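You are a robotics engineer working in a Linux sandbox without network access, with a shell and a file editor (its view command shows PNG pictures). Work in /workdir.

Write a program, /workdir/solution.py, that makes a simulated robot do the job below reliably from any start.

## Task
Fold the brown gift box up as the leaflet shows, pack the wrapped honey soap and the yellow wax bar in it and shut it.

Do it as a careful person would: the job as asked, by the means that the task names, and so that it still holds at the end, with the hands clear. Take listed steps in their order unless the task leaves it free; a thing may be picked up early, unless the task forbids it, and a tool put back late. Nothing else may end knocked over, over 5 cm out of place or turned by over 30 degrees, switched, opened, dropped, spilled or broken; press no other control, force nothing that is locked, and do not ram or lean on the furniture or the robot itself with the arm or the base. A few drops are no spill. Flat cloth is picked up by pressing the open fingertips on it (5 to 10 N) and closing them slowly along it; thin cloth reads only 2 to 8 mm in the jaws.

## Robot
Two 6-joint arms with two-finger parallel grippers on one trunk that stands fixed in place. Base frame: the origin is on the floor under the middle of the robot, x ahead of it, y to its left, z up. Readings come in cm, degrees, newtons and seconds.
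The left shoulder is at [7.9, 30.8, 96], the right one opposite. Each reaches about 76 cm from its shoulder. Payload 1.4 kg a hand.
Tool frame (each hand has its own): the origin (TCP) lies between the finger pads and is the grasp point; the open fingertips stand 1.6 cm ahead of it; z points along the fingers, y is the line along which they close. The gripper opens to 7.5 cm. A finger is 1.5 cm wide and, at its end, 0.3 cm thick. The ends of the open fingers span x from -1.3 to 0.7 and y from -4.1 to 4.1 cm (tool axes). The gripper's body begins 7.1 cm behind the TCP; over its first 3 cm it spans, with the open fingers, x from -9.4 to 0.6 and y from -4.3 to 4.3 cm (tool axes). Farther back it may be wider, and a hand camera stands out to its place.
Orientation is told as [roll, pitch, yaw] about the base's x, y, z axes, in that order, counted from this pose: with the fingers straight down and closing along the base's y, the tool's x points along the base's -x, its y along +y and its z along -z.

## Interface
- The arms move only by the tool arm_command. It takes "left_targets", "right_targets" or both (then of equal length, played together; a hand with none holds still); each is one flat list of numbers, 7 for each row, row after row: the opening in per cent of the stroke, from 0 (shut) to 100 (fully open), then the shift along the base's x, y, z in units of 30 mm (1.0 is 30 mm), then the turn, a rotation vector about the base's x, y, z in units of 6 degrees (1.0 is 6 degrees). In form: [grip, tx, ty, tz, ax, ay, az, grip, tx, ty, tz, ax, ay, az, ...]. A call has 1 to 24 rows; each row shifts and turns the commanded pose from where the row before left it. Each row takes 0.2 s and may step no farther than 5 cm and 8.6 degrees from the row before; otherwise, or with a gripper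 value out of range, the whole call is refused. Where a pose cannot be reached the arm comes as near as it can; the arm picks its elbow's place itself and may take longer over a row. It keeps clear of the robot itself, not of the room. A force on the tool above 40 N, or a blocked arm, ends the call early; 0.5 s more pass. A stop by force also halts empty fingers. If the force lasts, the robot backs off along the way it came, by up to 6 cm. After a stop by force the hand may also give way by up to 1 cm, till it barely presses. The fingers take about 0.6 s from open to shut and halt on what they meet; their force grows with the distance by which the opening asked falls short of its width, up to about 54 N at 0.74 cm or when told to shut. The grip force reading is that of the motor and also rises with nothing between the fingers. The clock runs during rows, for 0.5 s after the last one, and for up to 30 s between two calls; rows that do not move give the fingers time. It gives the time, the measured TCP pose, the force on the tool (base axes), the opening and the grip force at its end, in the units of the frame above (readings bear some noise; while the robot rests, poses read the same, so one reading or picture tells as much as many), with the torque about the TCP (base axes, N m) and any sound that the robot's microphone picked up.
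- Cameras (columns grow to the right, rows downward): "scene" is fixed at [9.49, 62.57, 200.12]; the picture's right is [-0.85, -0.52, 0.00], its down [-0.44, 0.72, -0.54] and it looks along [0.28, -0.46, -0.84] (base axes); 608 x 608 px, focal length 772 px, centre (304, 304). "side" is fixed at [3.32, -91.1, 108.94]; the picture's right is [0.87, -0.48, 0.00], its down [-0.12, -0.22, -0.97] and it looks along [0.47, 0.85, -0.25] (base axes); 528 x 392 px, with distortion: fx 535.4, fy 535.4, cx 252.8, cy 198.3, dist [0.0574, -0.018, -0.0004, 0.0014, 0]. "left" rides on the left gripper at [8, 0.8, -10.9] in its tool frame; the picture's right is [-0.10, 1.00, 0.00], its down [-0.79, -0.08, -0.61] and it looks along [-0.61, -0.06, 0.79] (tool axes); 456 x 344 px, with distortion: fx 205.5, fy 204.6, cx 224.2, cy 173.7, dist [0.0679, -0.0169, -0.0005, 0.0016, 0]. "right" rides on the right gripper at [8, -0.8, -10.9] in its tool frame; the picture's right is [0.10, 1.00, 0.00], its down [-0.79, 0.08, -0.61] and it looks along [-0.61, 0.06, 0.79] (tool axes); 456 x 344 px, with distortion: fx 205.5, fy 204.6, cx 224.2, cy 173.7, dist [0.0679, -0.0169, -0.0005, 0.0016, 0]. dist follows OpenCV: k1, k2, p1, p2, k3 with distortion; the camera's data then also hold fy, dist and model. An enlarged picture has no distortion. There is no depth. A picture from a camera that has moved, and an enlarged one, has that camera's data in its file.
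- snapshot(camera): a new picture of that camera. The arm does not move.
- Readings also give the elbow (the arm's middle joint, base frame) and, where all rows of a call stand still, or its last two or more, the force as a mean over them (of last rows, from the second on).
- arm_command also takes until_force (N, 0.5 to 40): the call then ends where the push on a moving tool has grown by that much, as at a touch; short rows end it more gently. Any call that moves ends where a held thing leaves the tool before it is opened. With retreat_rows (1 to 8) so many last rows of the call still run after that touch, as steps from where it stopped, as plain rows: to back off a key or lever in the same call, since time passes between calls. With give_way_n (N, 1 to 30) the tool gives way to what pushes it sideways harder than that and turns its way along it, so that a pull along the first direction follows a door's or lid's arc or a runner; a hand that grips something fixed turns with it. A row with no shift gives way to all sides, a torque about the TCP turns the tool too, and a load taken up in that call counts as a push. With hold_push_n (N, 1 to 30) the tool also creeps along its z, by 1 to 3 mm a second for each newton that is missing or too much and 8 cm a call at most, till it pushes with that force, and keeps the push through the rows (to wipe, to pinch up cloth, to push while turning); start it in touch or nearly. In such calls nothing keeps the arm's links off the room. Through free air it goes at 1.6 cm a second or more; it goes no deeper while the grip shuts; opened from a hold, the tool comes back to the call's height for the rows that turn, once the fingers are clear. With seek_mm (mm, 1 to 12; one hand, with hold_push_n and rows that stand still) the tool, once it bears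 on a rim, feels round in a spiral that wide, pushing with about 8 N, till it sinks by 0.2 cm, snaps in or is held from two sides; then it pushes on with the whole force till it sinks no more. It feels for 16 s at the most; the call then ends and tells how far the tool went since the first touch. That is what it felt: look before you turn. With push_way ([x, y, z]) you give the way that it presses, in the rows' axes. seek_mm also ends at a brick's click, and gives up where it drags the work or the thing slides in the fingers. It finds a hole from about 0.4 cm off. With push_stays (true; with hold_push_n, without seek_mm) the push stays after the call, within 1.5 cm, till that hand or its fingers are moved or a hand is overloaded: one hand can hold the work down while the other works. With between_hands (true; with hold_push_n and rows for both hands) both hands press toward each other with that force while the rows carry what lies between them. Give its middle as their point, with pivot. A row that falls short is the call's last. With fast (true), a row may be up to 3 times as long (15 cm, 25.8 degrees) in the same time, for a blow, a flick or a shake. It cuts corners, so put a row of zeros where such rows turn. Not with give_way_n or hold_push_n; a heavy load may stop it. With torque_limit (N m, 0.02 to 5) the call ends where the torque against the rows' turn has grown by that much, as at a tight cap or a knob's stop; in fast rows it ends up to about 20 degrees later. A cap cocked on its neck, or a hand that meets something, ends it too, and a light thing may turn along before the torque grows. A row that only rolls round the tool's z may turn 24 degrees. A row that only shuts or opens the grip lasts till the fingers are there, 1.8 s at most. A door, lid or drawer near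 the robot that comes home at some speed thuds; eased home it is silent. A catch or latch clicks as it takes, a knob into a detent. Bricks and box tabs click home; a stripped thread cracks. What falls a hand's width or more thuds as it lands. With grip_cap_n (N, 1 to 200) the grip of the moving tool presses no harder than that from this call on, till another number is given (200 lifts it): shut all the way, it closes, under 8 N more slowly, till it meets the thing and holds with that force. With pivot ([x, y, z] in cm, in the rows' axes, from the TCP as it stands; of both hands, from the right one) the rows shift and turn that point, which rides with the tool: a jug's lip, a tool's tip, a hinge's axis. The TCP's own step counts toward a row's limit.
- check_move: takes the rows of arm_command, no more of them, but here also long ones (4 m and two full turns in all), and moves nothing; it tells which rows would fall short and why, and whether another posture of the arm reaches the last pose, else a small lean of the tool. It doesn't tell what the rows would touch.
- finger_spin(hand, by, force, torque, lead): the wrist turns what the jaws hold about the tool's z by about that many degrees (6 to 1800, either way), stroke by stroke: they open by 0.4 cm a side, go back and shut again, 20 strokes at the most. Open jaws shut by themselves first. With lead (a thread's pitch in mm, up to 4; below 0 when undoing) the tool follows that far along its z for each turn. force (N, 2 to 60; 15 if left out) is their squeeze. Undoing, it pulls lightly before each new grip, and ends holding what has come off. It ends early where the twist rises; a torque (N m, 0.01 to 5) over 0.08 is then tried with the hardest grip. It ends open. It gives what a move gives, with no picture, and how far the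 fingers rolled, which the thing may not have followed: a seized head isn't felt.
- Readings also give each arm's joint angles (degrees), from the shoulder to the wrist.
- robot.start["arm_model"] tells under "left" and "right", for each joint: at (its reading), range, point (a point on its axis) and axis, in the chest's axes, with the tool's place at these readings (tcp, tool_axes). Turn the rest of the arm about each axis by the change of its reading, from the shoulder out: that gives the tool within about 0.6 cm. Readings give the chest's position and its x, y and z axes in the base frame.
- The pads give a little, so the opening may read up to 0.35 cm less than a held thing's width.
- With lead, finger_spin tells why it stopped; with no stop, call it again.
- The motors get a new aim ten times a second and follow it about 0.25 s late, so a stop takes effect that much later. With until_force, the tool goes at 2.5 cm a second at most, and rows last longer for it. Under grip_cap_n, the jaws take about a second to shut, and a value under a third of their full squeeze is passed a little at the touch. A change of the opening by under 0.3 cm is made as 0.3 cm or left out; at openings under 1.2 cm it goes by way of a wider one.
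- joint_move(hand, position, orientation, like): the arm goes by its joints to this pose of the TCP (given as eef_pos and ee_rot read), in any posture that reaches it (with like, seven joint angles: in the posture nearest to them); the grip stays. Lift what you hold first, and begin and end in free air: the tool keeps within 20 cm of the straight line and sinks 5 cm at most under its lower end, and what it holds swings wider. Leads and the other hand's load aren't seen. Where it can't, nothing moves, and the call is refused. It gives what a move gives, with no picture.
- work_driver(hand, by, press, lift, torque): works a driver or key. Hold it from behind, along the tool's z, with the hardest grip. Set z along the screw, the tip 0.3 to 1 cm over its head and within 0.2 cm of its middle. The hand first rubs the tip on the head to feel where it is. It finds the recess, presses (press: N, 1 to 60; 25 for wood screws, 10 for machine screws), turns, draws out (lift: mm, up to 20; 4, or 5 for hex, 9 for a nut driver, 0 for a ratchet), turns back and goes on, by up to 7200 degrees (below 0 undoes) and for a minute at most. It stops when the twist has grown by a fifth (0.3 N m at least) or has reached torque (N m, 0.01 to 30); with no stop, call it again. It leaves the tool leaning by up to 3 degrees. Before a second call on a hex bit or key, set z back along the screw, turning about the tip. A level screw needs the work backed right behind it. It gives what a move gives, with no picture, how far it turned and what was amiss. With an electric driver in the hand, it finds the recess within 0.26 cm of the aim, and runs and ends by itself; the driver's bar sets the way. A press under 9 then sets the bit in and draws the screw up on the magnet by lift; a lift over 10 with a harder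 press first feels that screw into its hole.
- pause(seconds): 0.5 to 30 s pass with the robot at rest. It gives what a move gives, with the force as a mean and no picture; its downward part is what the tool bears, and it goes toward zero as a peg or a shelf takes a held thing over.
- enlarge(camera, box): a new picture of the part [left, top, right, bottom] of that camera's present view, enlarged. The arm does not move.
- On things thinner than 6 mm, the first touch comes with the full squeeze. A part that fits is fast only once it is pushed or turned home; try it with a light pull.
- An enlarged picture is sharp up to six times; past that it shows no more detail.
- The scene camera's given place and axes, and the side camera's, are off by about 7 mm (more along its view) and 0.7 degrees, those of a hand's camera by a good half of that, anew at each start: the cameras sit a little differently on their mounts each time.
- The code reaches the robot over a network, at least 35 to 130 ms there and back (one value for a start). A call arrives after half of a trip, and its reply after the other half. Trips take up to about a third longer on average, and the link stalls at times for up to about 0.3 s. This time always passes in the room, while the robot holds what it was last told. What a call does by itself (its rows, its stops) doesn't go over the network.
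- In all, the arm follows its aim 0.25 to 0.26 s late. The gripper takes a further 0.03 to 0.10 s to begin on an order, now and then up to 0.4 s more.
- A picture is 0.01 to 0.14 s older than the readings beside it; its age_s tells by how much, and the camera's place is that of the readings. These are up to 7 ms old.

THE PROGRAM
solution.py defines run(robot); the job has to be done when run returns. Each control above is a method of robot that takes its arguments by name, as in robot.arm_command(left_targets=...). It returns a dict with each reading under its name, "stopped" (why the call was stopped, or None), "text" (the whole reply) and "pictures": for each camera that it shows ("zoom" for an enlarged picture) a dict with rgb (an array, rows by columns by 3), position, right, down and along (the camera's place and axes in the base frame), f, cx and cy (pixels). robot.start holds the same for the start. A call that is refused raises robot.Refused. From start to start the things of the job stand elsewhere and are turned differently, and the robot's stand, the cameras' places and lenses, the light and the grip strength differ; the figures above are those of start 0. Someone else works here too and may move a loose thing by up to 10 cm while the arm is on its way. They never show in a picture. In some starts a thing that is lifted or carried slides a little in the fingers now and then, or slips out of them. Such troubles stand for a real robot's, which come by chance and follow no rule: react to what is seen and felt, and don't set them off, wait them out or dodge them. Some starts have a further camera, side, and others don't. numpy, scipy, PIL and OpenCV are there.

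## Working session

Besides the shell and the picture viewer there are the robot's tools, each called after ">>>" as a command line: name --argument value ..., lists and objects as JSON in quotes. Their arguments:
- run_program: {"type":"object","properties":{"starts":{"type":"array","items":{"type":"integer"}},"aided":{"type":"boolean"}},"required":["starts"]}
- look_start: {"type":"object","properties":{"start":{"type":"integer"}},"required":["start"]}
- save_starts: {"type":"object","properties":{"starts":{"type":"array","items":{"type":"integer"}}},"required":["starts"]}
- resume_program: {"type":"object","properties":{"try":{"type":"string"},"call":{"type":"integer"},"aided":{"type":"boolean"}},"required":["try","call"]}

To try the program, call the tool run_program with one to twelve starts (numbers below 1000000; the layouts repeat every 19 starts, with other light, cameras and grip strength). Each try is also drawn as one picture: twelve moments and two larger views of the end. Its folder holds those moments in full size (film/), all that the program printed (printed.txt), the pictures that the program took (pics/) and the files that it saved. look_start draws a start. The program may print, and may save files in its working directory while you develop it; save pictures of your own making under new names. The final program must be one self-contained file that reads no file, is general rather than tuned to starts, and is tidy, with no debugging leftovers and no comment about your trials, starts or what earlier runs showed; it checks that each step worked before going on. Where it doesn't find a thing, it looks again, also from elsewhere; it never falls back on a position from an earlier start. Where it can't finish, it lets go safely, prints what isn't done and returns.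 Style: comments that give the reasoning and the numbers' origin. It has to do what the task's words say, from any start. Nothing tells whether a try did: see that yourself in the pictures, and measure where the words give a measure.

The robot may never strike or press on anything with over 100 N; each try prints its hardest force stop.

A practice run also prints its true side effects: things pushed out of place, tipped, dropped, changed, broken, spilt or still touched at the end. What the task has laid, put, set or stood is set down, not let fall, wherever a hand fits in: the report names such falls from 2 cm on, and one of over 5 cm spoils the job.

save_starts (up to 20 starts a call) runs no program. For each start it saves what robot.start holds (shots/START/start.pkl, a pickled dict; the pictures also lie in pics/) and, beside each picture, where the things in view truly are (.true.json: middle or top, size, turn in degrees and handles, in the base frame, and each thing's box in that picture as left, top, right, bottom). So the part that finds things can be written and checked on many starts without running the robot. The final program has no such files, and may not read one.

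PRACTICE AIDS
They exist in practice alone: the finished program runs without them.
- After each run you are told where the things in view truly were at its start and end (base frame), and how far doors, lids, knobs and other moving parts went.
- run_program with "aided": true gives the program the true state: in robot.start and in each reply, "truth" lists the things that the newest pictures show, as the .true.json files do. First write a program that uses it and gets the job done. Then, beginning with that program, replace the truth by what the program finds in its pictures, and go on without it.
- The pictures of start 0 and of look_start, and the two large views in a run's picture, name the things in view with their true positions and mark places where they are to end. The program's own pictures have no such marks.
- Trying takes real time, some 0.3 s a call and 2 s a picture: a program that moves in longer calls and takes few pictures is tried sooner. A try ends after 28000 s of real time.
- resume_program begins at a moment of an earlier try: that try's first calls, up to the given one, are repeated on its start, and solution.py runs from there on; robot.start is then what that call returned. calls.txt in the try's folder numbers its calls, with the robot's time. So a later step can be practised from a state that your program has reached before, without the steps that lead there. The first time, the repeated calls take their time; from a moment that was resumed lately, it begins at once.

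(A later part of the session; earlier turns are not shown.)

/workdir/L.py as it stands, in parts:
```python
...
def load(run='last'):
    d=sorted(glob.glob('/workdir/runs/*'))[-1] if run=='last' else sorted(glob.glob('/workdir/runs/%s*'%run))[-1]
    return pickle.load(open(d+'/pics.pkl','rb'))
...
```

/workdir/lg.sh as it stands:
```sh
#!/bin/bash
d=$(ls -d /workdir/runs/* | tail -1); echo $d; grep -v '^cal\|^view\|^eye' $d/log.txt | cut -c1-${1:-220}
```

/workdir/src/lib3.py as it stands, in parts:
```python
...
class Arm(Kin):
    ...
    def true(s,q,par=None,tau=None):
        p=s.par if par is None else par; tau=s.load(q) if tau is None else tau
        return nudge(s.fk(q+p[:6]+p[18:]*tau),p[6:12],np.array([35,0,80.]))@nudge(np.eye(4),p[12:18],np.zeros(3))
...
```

```bash
cd /workdir && cat src/lib3.py exp/cal.py exp/ops.py
```

```text
def inv(M): return H(M[:3,:3].T,-M[:3,:3].T@M[:3,3])
def rv(R): return Rot.from_matrix(R).as_rotvec(degrees=True)
def diff(A,B): return np.r_[A[:3,3]-B[:3,3],rv(A[:3,:3]@B[:3,:3].T)]
def blend(A,B,t): return H(Rot.from_rotvec(rv(B[:3,:3]@A[:3,:3].T)*t,degrees=True).as_matrix()@A[:3,:3],A[:3,3]+(B[:3,3]-A[:3,3])*t)
TIP=np.array([0.05,0,1.6])
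def at(p,R,local=TIP): return H(R,np.asarray(p,float)-R@np.asarray(local,float))
def shifted(M,d): return H(M[:3,:3],M[:3,3]+d)
class Arm(Kin):
    SIG=np.r_[[1.5,1.5,1.5,2,2.5,2.5],[.6,.6,.6,.8,1.2,.5],[.4,.4,.4,.7,.7,2.],[.01,.1,.15,.5,.7,.01]]
    def __init__(s,start,h):
        Kin.__init__(s,start,h); s.h=h; s.side=1 if h=='left' else -1; s.par=np.zeros(24)
        s.eye=inv(s.read(start))@ortho(cam_pose(start['pictures'][h])); s.eye0=s.eye.copy()
        s.grip=min(100,start[h+'_gripper_width']/.075); s.sync(start)
    def read(s,r): return H(Rot.from_euler('xyz',r[s.h+'_ee_rot'],degrees=True).as_matrix()@DOWN,r[s.h+'_eef_pos'])
    def joints(s,r): return np.array(r[s.h+'_joint angles'])[[0,1,3,4,5,6]]
    def sync(s,r): s.cmd=s.read(r); s.q=s.joints(r); s.goal=s.where(r); s.bias=np.zeros(3); s.push=np.zeros(6)
    def load(s,q):
        M,pts,axs=s.fk(q,True); c=np.array([(pts[1]+pts[2])/2,(pts[2]+pts[3])/2,pts[4],pts[5],ap(M,[-4.4,0,-9])]); m=np.array([1.4,1,.45,.4,.7])
        return np.array([np.cross(m[max(j-1,0):]@(c[max(j-1,0):]-pts[j]),-Z)@axs[j] for j in range(6)])*.098
    def true(s,q,par=None,tau=None):
        p=s.par if par is None else par; tau=s.load(q) if tau is None else tau
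        return nudge(s.fk(q+p[:6]+p[18:]*tau),p[6:12],np.array([35,0,80.]))@nudge(np.eye(4),p[12:18],np.zeros(3))
    def where(s,r,par=None):
        q=s.joints(r); return s.true(q,par)@inv(s.fk(q))@s.read(r)
    def solve(s,M,q):
        q=np.array(q,float)
        for _ in range(40):
            e=diff(M,s.true(q))
            if np.abs(e).max()<0.02: return q,True
            J=s.jac(q)[1]; d=np.linalg.solve(J.T@J+1e-4*np.eye(6),J.T@e); q=np.clip(q+d*min(1,15/np.abs(d).max()),s.lim[:,0],s.lim[:,1])
        return q,False
class Bot:
    def __init__(s,robot,state=None):
        s.robot=robot; s.r=robot.start; s.pics={}; s.sounds=[]
        if state: s.__dict__.update(pickle.load(open(state,'rb')))
        else:
            s.L=Arm(s.r,'left'); s.R=Arm(s.r,'right'); s.n=0; s.cams={k:{a:b for a,b in v.items()} for k,v in s.r['pictures'].items()}; s.B=None; s.ang={}
    def mark(s,name):
        d={k:v for k,v in s.__dict__.items() if k not in ('robot','pics')}
        for k in 'LR': d[k]=dict(d[k].__dict__)
        pickle.dump(d,open('state_%s.pkl'%name,'wb')); log('MARK',name,'call',s.n)
    def call(s,name,**kw):
        r=getattr(s.robot,name)(**kw); s.n+=1
        if 'left_eef_pos' in r:
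            s.r=r; extra=[l for l in r['text'].split('\n') if not l.startswith(('t:','left_','right_','chest','left joints','right joints','stops so far'))]
            if extra: log('  >>',s.n,' | '.join(extra))
        return r
    def path(s,arm,wps,step,deg):
        out=[]; M0,g=arm.goal,arm.grip
        for w in wps:
            if not isinstance(w,np.ndarray): M,g=(M0 if w[0] is None else w[0]),w[1]
            else: M=w
            d=diff(M,M0); n=max(1,int(np.ceil(max(np.linalg.norm(d[:3])/step,np.linalg.norm(d[3:])/deg)-1e-6)))
            out+=[(blend(M0,M,i/n),g) for i in range(1,n+1)]; M0=M
        return out
    def move(s,*jobs,step=3.0,deg=7.5,**opt):
        """move(arm,[poses],arm2,[poses])"""
        P={}
        for a,w in zip(jobs[::2],jobs[1::2]):
            P[a]=[]; C0=a.cmd; q=a.q
            for M,g in s.path(a,w,step,deg):
                q,ok=a.solve(nudge(shifted(M,a.bias),a.push,ap(M,TIP)),q)
                if not ok: log('UNREACH',a.h,M[:3,3],q); raise RuntimeError('unreachable')
                C=a.fk(q); d=diff(C,C0); k=int(max(np.linalg.norm(d[:3])/4.8,np.linalg.norm(d[3:])/8.4))+1
                P[a]+=[(blend(C0,C,(i+1)/k),M,g,q) for i in range(k)]; C0=C
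        n=max(map(len,P.values()))
        for k in range(0,n,24):
            args={}
            for a,path in P.items():
                rows=[]
                for C,M,g,q in (path+[path[-1]]*(n-len(path)))[k:k+24]:
                    d=diff(C,a.cmd); rows+=[float(g),*map(float,d[:3]/3),*map(float,d[3:]/6)]; a.cmd,a.goal,a.grip,a.q=C,M,g,q
                args[a.h+'_targets']=rows
            r=s.call('arm_command',**args,**opt)
            if r['stopped']:
                for a in P: a.sync(r)
                return False
        return True
    def follow(s,a,poses,gain=.7,cap=4.,keep=None,also=(),**kw):
        """one call a pose; the lag under load is added to the aim"""
        for M in poses:
            if not s.move(a,[M],*[x for o in also for x in (o,[o.goal])],**kw): return False
            s.catch_up(a,gain,cap,keep)
            for o in also: s.catch_up(o,gain,cap,Z)
        return True
    def lag(s,a):
        M=a.where(s.r); return np.r_[ap(a.goal,TIP)-ap(M,TIP),diff(a.goal,M)[3:]]
    def catch_up(s,a,gain=.7,cap=4.,keep=None):
        e=s.lag(a)
        if keep is not None: e[:3]-=keep*(e[:3]@keep)
        p=a.push+gain*e; a.push=np.r_[p[:3]*min(1,cap/(np.linalg.norm(p[:3])+1e-9)),p[3:]*min(1,4*cap/(np.linalg.norm(p[3:])+1e-9))]
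    def trim(s,*arms,n=2,tol=0.06):
        for _ in range(n):
            jobs=[]
            for a in arms:
                e=a.goal[:3,3]-a.where(s.r)[:3,3]
                if np.linalg.norm(e)>tol: a.bias=a.bias+e; jobs+=[a,[a.goal]]
            if jobs: s.move(*jobs)
    def show(s,tag,a):
        M=a.where(s.r); tip=ap(M,TIP); loc=ap(inv(s.B),tip) if s.B is not None else tip
        log(tag,a.h,'n',s.n,'tip',loc,'err',diff(M,a.goal),'F',s.r[a.h+'_contact_force'],'w',s.r[a.h+'_gripper_width'])
    def snap(s,name,cam,box=None):
        r=s.call('snapshot',camera=cam) if box is None else s.call('enlarge',camera=cam,box=[int(b) for b in box])
        p=dict(list(r['pictures'].values())[0]); p['truth']=r.get('truth'); p['read']={k:v for k,v in s.r.items() if k.startswith(('left_','right_'))}
        if cam in('left','right'): a=s.L if cam=='left' else s.R; p['M']=a.where(s.r)@a.eye
        p['B']=s.B
        if name: s.pics[name]=dict(p)
        return p
    def zoom(s,name,cam,P,half):
        c=s.cams[cam]; q=proj(c,np.array(P,float)); r=half*c['f']/np.linalg.norm(np.array(P)-c['position'])
        Hh,W=c['rgb'].shape[:2]; r=min(r,Hh/2); q=np.clip(q,r,[W-r,Hh-r])
        return s.snap(name,cam,[q[0]-r,q[1]-r,q[0]+r,q[1]+r])
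    def peek(s,name,loc=(0,0,3),half=20,cams=('scene','side')):
        for c in cams: p=s.zoom(name+'_'+c[:2],c,ap(s.B,loc),half)
        tr={t['name'][15:]:t for t in (p['truth'] or []) if t['name'].startswith('brown')}
        log('PEEK',name,' '.join('%s=%d'%(k.replace('left ','L').replace('right ','R').replace(' ',''),t['now']) for k,t in sorted(tr.items()) if 'now' in t and abs(t['now'])>1),'box',tr['']['centre']+[tr['']['yaw'],tr['']['tilt']] if '' in tr else None)
    def save(s): pickle.dump(s.pics,open('pics.pkl','wb'))
def restore(robot,path):
    b=Bot(robot,path)
    for k in 'LR':
        a=Arm.__new__(Arm); a.__dict__.update(getattr(b,k)); setattr(b,k,a)
    return b
def tip_pixels(c,M,width):
    """the two fingertips' ends in an enlarged picture over the card; M: camera in tool frame"""
    g=cv2.GaussianBlur(c['rgb'][...,0].astype(np.float32),(0,0),1.0); out=[]; s=c['f']/14.4
    for y in (-1,1):
        q=projM(c,M,np.array([0.6,y*(width/2+.15),1.55])); x0,y0=np.maximum(q-1.3*s,0).astype(int); x1,y1=(q+[1.3*s,2*s]).astype(int)
        w=g[y0:y1,x0:x1]; m=(w<(np.percentile(w,5)+np.median(w[:int(.4*s)]))/2).astype(np.uint8)
        n,l,st,_=cv2.connectedComponentsWithStats(m); m=l==1+np.argmax(st[1:,4])
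        top=np.argmax(m.sum(1)>=2); k=int(.25*s); xs=np.nonzero(m[top:top+k])[1]
        out.append([x0+xs.mean()+.5,y0+top])
    return np.array(out)
def calibrate(b,arm,views):
    from scipy.optimize import least_squares
    D=[(arm.joints(r),inv(arm.fk(arm.joints(r)))@arm.read(r),arm.load(arm.joints(r)),M@inv(arm.eye)) for r,M in views]
    def res(p): return np.array([diff(arm.true(q,p,tau)@E,M) for q,E,tau,M in D])
    w=np.array([1/.08]*3+[1/.25]*3)
    s=least_squares(lambda p:np.r_[(res(p)*w).ravel(),p/arm.SIG],arm.par,loss='soft_l1'); arm.par=s.x
    log('cal',arm.h,'rms',np.sqrt((res(s.x)**2).mean(0)),'par',s.x)
U,V,W=X,Y,Z
def angs(tr):
    return ' '.join('%s=%.0f'%(t['name'][15:].replace('left ','L').replace('right ','R').replace(' ','').replace('wall',''),t['now']) for t in sorted(tr or [],key=lambda t:t['name']) if 'now' in t and abs(t['now'])>.7)
def cam(b,name,arm,box=None):
    c=b.snap(name,arm.h,box); M=arm.where(b.r); bx=[t for t in c['truth'] or [] if t['name']=='brown gift box']
    r1=lambda x:' '.join('%.1f'%k for k in x); Rb=b.B[:3,:3].T
    log(name,arm.h[0],b.n,'tip',r1(ap(inv(b.B),ap(M,TIP))),'lag',r1(Rb@b.lag(arm)[:3]),'push',r1(Rb@arm.push[:3]),'w',b.r[arm.h+'_gripper_width'],'|',angs(c['truth']),*(['| box',r1(ap(inv(b.B),bx[0]['centre'])[:2]),bx[0]['yaw'],bx[0]['tilt']] if bx else []))
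def pol(c,a,r): return c[0]+r*np.cos(np.radians(a)),c[1]+r*np.sin(np.radians(a))
from scipy.optimize import least_squares
def do_cal(b):
    B=b.B; c0=np.array([34,0,TABLE])
    for arm in (b.R,b.L):
        s=arm.side; views=[]
        b.move(arm,[(at(B[:3,3]+[-3,0,12],DOWN),100),at(B[:3,3]+[-3,0,6],DOWN)])
        c=b.snap(arm.h+'tips',arm.h,[140,105,310,232]); q=tip_pixels(c,arm.eye0,7.5)
        P=np.array([[.6,-3.9,1.55],[.6,3.9,1.55]]); f=least_squares(lambda d:(projM(c,shifted(arm.eye0,d),P)-q).ravel(),np.zeros(3))
        arm.eye=shifted(arm.eye0,f.x); log('eye',arm.h,f.x,f.fun); b.pics[arm.h+'tips']['q']=q
        poses=[(0,0,13,5,0,0),(3,6,12,25,0,45),(0,8,13,20,0,90),(8,2,11,10,-20,0),(2,0,12,35,-10,-30),(0,4,13,10,0,-50),(-3,8,10,50,0,0),(2,12,13,-5,10,50)]
        for i,(x,y,z,rx,ry,rz) in enumerate(poses):
            M=at(c0+[x,s*y,z],rot(X,-s*rx)@rot(Y,ry)@rot(Z,-s*rz)@DOWN)
            b.move(arm,[(M,100)])
            c=b.snap(arm.h+'c%d'%i,arm.h); M0=c['M']; p=ap(M0@inv(arm.eye),TIP)
            x,info=fit([c],lambda x:([nudge(M0,x,p)],B,{}),np.zeros(6),[1,1,1,5,5,5],reaches=(3,3,2,2,1.5,1,.6,.4,.3,.2,.2) if i<2 else (1.5,1,.6,.4,.3,.2,.2))
            log('view',i,x,info['n'],info['of'],info['rms']); views.append((c['read'],nudge(M0,x,p)))
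            if i in (0,3,7): calibrate(b,arm,views); arm.sync(b.r)
        b.move(arm,[at((30,s*35,92),DOWN)])
def sense(b,camera='scene'):
    c=b.snap(None,camera); b.B=box_frame(*truth_box(c['truth'])); log('sense',truth_box(c['truth']),angs(c['truth']))
class Crease:
    """working frame at a crease: e outward, w up, t along the crease (away from the robot)"""
    def __init__(s,B,origin,out):
        s.o=ap(B,[*origin,0]); s.e=B[:3,:3]@[*out,0]; t=np.cross(Z,s.e); s.t=t*np.sign(t[0])
    def pose(s,e,w,lean,t=0,gap=0,back=0):
        """gap>0: the outer finger's pad tip is at (e,w); gap<0: the inner finger's"""
        k=np.radians(lean); R=axes(-np.sin(k)*s.e-np.cos(k)*Z,-s.t); out=np.sign(R[:,1]@(np.cos(k)*s.e-np.sin(k)*Z))
        R=R@rot(Y,-back)
        return at(s.o+e*s.e+w*Z+t*s.t,R,(0.05,out*gap/2,1.6))
    def arc(s,a,r,lean,**k): return s.pose(*pol((0,T/2),a,r),lean,**k)
def pct(w): return min(100,w/.075)
def prelift(b,a,c,length,t=0,tilt=24,force=8):
    e=length+.3-7.5; P=lambda w,lean,gap=7.5:c.pose(e,w,lean,t,-gap)
    b.move(a,[(P(7,2),100),P(1,2)],step=2.5); b.trim(a)
    b.move(a,[P(-2.3,2)],step=.4)
    b.move(a,[(None,0)]*5,grip_cap_n=force); w=b.r[a.h+'_gripper_width']
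    b.move(a,[P(-2.3,-tilt,w+.2)],deg=2); cam(b,'pre',a)
    b.move(a,[(P(.3,-tilt),100),P(.3,-tilt),P(6,-tilt)],step=.8,grip_cap_n=200)
def hold(b,a,P,press=2.3):
    b.move(a,[(P(8),0),P(1.2)],step=2.5); b.trim(a,n=1); b.move(a,[P(T-press)],step=.4)
def front_wall(b,F,K):
    c=Crease(b.B,(0,-5.4),(0,-1)); t=2.6
    prelift(b,F,c,6.3,t); b.move(F,[(c.pose(8,4,45,t,3),40)]); sense(b,F.h)
    c=Crease(b.B,(0,-5.4),(0,-1)); k=Crease(b.B,(0,5.4),(0,1))
    H_=lambda w:k.pose(-6.4,w,50,t)
    hold(b,K,H_)
    b.move(F,[c.pose(7.3,.9,45,t,3)]); b.trim(F)
    b.move(F,[c.pose(7.3,0,45,t,3),c.pose(5.2,0,45,t,3)],step=.4); cam(b,'under',F)
    for a in range(15,121,15):
        b.follow(F,[c.arc(a,4.8,45,t=t,gap=3)],also=[K],step=.5)
        if a%30==0: cam(b,'f%d'%a,F)
    b.peek('f120'); K.push*=0
    b.move(K,[H_(2),k.pose(8,12,45,t)],step=1.5)
    for a,l in ((135,40),(150,35),(165,35),(175,35)):
        b.follow(F,[c.arc(a,4.8,l,t=t,gap=3)],step=.5); cam(b,'f%d'%a,F)
    b.peek('f175')

def back_wall(b,K,F):
    c=Crease(b.B,(0,22.16),(0,1)); t=2.6
    prelift(b,K,c,5.78,t); 
    k=Crease(b.B,(0,5.4),(0,1)); P=lambda e,w,l=45,g=3:k.pose(e,w,l,t,g)
    b.move(K,[(P(23.6,4),40),P(23.6,.9)]); b.trim(K)
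    b.move(K,[P(23.6,0),P(21.4,0)],step=.4); cam(b,'under',K)
    b.move(K,[k.arc(a,r,l,t=t,gap=3) for a,r,l in ((5,21,50),(15,20.5,60),(30,20.2,65),(45,20,65))],step=1); cam(b,'b45',K); b.peek('b45')
    b.move(K,[k.arc(a,r,l,t=t,gap=3) for a,r,l in ((30,20.2,65),(15,20.5,65),(10,24,65))],step=1.5); cam(b,'b0',K); b.peek('b0')
```

View /workdir/start0/pics/000_scene.png

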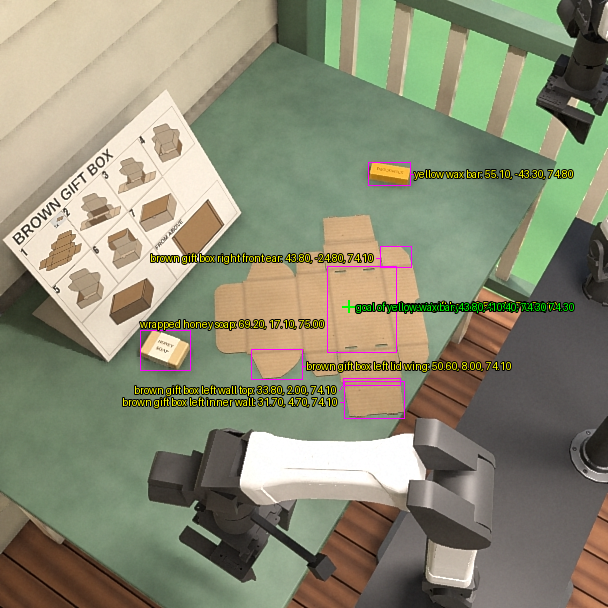

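```bash
cd /workdir && cat exp/e14.py L.py sheet.py; ls pics runs; ./lg.sh; python3 -c "
import json;d=json.load(open('shots/15/pics/000_scene.true.json'));print(json.dumps(d)[:3500])"
```

```text
def run(robot):
    b=restore(robot,'/workdir/runs/027_start15/state_cal.pkl'); L,R=b.L,b.R; D=[]
    def rec(a): D.append((a.q.copy(),a.joints(b.r),b.r[a.h+'_contact_force'],b.r[a.h+'_torque'],a.jac(a.joints(b.r))[1],ap(a.where(b.r),TIP),ap(a.goal,TIP)))
    k=Crease(b.B,(0,5.4),(0,1))
    for lean in (0,50):
        P=lambda w,e=-5,t=2:k.pose(e,w,lean,t)
        b.move(L,[(P(8),0),P(1.2)],step=2.5); rec(L)
        for M in (P(-1),P(-2.3),P(-2.3,-4),P(-2.3,-6),P(-2.3,-5,3),P(-2.3,-5,1),P(-1),P(2),P(5)):
            b.move(L,[M],step=.4); rec(L)
    pickle.dump(D,open('D.pkl','wb'))
import glob
from PIL import Image
for f in ('lib0','lib1','lib2','lib3'): exec(open('/workdir/src/%s.py'%f).read())
np.set_printoptions(precision=2,suppress=True,linewidth=160)
def load(run='last'):
    d=sorted(glob.glob('/workdir/runs/*'))[-1] if run=='last' else sorted(glob.glob('/workdir/runs/%s*'%run))[-1]
    return pickle.load(open(d+'/pics.pkl','rb'))
def tile(T,cols,S=None):
    if S: T=[cv2.resize(t,(S,int(t.shape[0]*S/t.shape[1])),interpolation=cv2.INTER_AREA) for t in T]
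    h=max(t.shape[0] for t in T); w=max(t.shape[1] for t in T); W=np.zeros((h*((len(T)+cols-1)//cols),w*cols,3),np.uint8)
    for i,t in enumerate(T): W[i//cols*h:i//cols*h+t.shape[0],i%cols*w:i%cols*w+t.shape[1]]=t
    Image.fromarray(W).save('/workdir/pics/sheet.png')
def readT(r,h): return H(Rot.from_euler('xyz',r[h+'_ee_rot'],degrees=True).as_matrix()@DOWN,r[h+'_eef_pos'])
import sys,glob,pickle,numpy as np,cv2
from PIL import Image
# usage: sheet.py run|last cols size [names...]
run=sys.argv[1]
d=sorted(glob.glob('runs/*'))[-1] if run=='last' else sorted(glob.glob('runs/%s*'%run))[-1]
P=pickle.load(open(d+'/pics.pkl','rb')); cols=int(sys.argv[2]); S=int(sys.argv[3])
names=[n for n in P if len(sys.argv)==4 or any(n.startswith(a) for a in sys.argv[4:])]
T=[]
for n in names:
    im=P[n]['rgb']; h,w=im.shape[:2]; im=cv2.resize(im,(S,int(h*S/w)),interpolation=cv2.INTER_AREA)
    cv2.putText(im,n,(3,16),0,0.55,(255,255,0),2); T.append(im)
rows=[]
for i in range(0,len(T),cols):
    r=T[i:i+cols]; H=max(t.shape[0] for t in r); row=np.zeros((H,S*cols,3),np.uint8)
    for j,t in enumerate(r): row[:t.shape[0],j*S:(j+1)*S]=t
    rows.append(row)
Image.fromarray(np.vstack(rows)).save('pics/sheet.png'); print(d,len(T))
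pics:
grip.png
leaf4.png
rect.png
scenes0.png
scenes1.png
scenes2.png
sheet.png
top.png

runs:
002_start0
003_start0
004_start1
005_start0
006_start0
007_start1
008_start1
009_start1
010_start1
011_start1
012_start1
013_start1
014_start1
015_start1
016_start1
017_start1
018_start1
019_start1
020_start1
021_start1
022_start1
023_start1
024_start15
025_start15
026_start15
027_start15
028_start15
/workdir/runs/028_start15
{"time_s": 0.0, "things": [{"name": "brown gift box", "centre": [33.4, -0.6, 74.1], "size": [18.6, 10.8, 0.3], "yaw": -14.0, "tilt": 0, "foot_top_z": [74.0, 74.3], "box": [315, 266, 405, 335]}, {"name": "wrapped honey soap", "centre": [45.7, 46.3, 75.0], "size": [7.8, 5.1, 2.1], "yaw": 114.0, "tilt": 0, "foot_top_z": [74.0, 76.1], "box": [161, 488, 200, 550]}, {"name": "brown gift box inside", "top": [33.5, -0.2, 74.3], "size": [14.2, 8.1], "yaw": -14.0}, {"name": "yellow wax bar", "centre": [31.9, -22.1, 74.8], "size": [8.6, 3.6, 1.7], "yaw": -24.0, "tilt": 0, "foot_top_z": [74.0, 75.7], "box": [372, 217, 399, 229]}, {"name": "brown gift box front wall", "centre": [31.4, -8.9, 74.1], "moves": "turns", "axis": [-0.97, 0.23, 0.0], "pivot": [32.1, -5.9, 74.1], "now": 0.0, "shut_open": [90.0, 0.0], "box": [325, 234, 418, 292]}, {"name": "brown gift box right front ear", "centre": [42.5, -11.4, 74.1], "handles": [[44.3, -11.5, 74.1]], "moves": "turns", "axis": [-0.23, -0.97, 0.0], "pivot": [40.1, -11.1, 74.1], "now": -0.0, "shut_open": [90.0, 0.0], "box": [305, 230, 333, 245]}, {"name": "brown gift box left front ear", "centre": [20.3, -6.1, 74.1], "handles": [[18.7, -5.3, 74.1]], "moves": "turns", "axis": [0.23, 0.97, 0.0], "pivot": [22.6, -6.9, 74.1], "now": -0.0, "shut_open": [90.0, 0.0], "box": [404, 270, 439, 301]}, {"name": "brown gift box tuck flap", "centre":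 [39.2, 23.7, 74.1], "handles": [[39.7, 25.6, 74.1]], "moves": "turns", "axis": [0.97, -0.23, 0.0], "pivot": [38.5, 20.9, 74.1], "now": -0.0, "shut_open": [90.0, 0.0], "box": [230, 364, 325, 430]}, {"name": "brown gift box left lid wing", "centre": [27.1, 18.3, 74.1], "handles": [[25.1, 19.9, 74.1]], "moves": "turns", "axis": [0.23, 0.97, 0.0], "pivot": [29.3, 17.6, 74.1], "now": 0.0, "shut_open": [90.0, 0.0], "box": [329, 360, 373, 410]}, {"name": "brown gift box lid", "centre": [37.3, 15.9, 74.1], "moves": "turns", "axis": [0.97, -0.23, 0.0], "pivot": [36.1, 10.8, 74.1], "now": -0.0, "shut_open": [90.0, 0.0], "box": [242, 324, 357, 407]}, {"name": "brown gift box right outer wall", "centre": [45.5, -3.5, 74.1], "moves": "turns", "axis": [-0.23, -0.97, 0.0], "pivot": [42.4, -2.8, 74.1], "now": -0.0, "shut_open": [90.0, 0.0]}, {"name": "brown gift box left outer wall", "centre": [21.2, 2.3, 74.1], "moves": "turns", "axis": [0.23, 0.97, 0.0], "pivot": [24.3, 1.6, 74.1], "now": -0.0, "shut_open": [90.0, 0.0], "box": [380, 292, 438, 351]}, {"name": "brown gift box back wall", "centre": [35.4, 7.7, 74.1], "moves": "turns", "axis": [0.97, -0.23, 0.0], "pivot": [34.6, 4.6, 74.1], "now": -0.0, "shut_open": [90.0, 0.0], "box": [311, 304, 378, 361]}, {"name": "brown gift box left back ear", "centre": [24.3, 10.2, 74.1], "handles": [[22.4, 10.3, 74.1]], "moves": "turns", "axis": [0.23, 0.97, 0.0], "pivot": [26.6, 9.9, 74.1], "now": 0.0, "shut_open": [90.0, 0.0], "box": [362, 335, 402, 366]}, {"name": "brown gift box right wall top", "centre": [48.9, -4.3, 74.1], "moves": "turns", "axis": [-0.23, -0.97, 0.0], "pivot": [48.6, -4.3, 74.1], "now": 0.0, "shut_open": [90.0, 0.0]}, {"name": "brown gift box right lid wing", "centre": [47.6, 13.4, 74.1], "handles": [[50.0, 13.9, 74.1]], "moves":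 "turns", "axis": [-0.23, -0.97, 0.0], "pivot": [45.3, 13.8, 74.1], "now": 0.0, "shut_open": [90.0, 0.0], "box": [224, 318, 271, 360]}]}grep: /workdir/runs/028_start15/log.txt: No such file or directory
```

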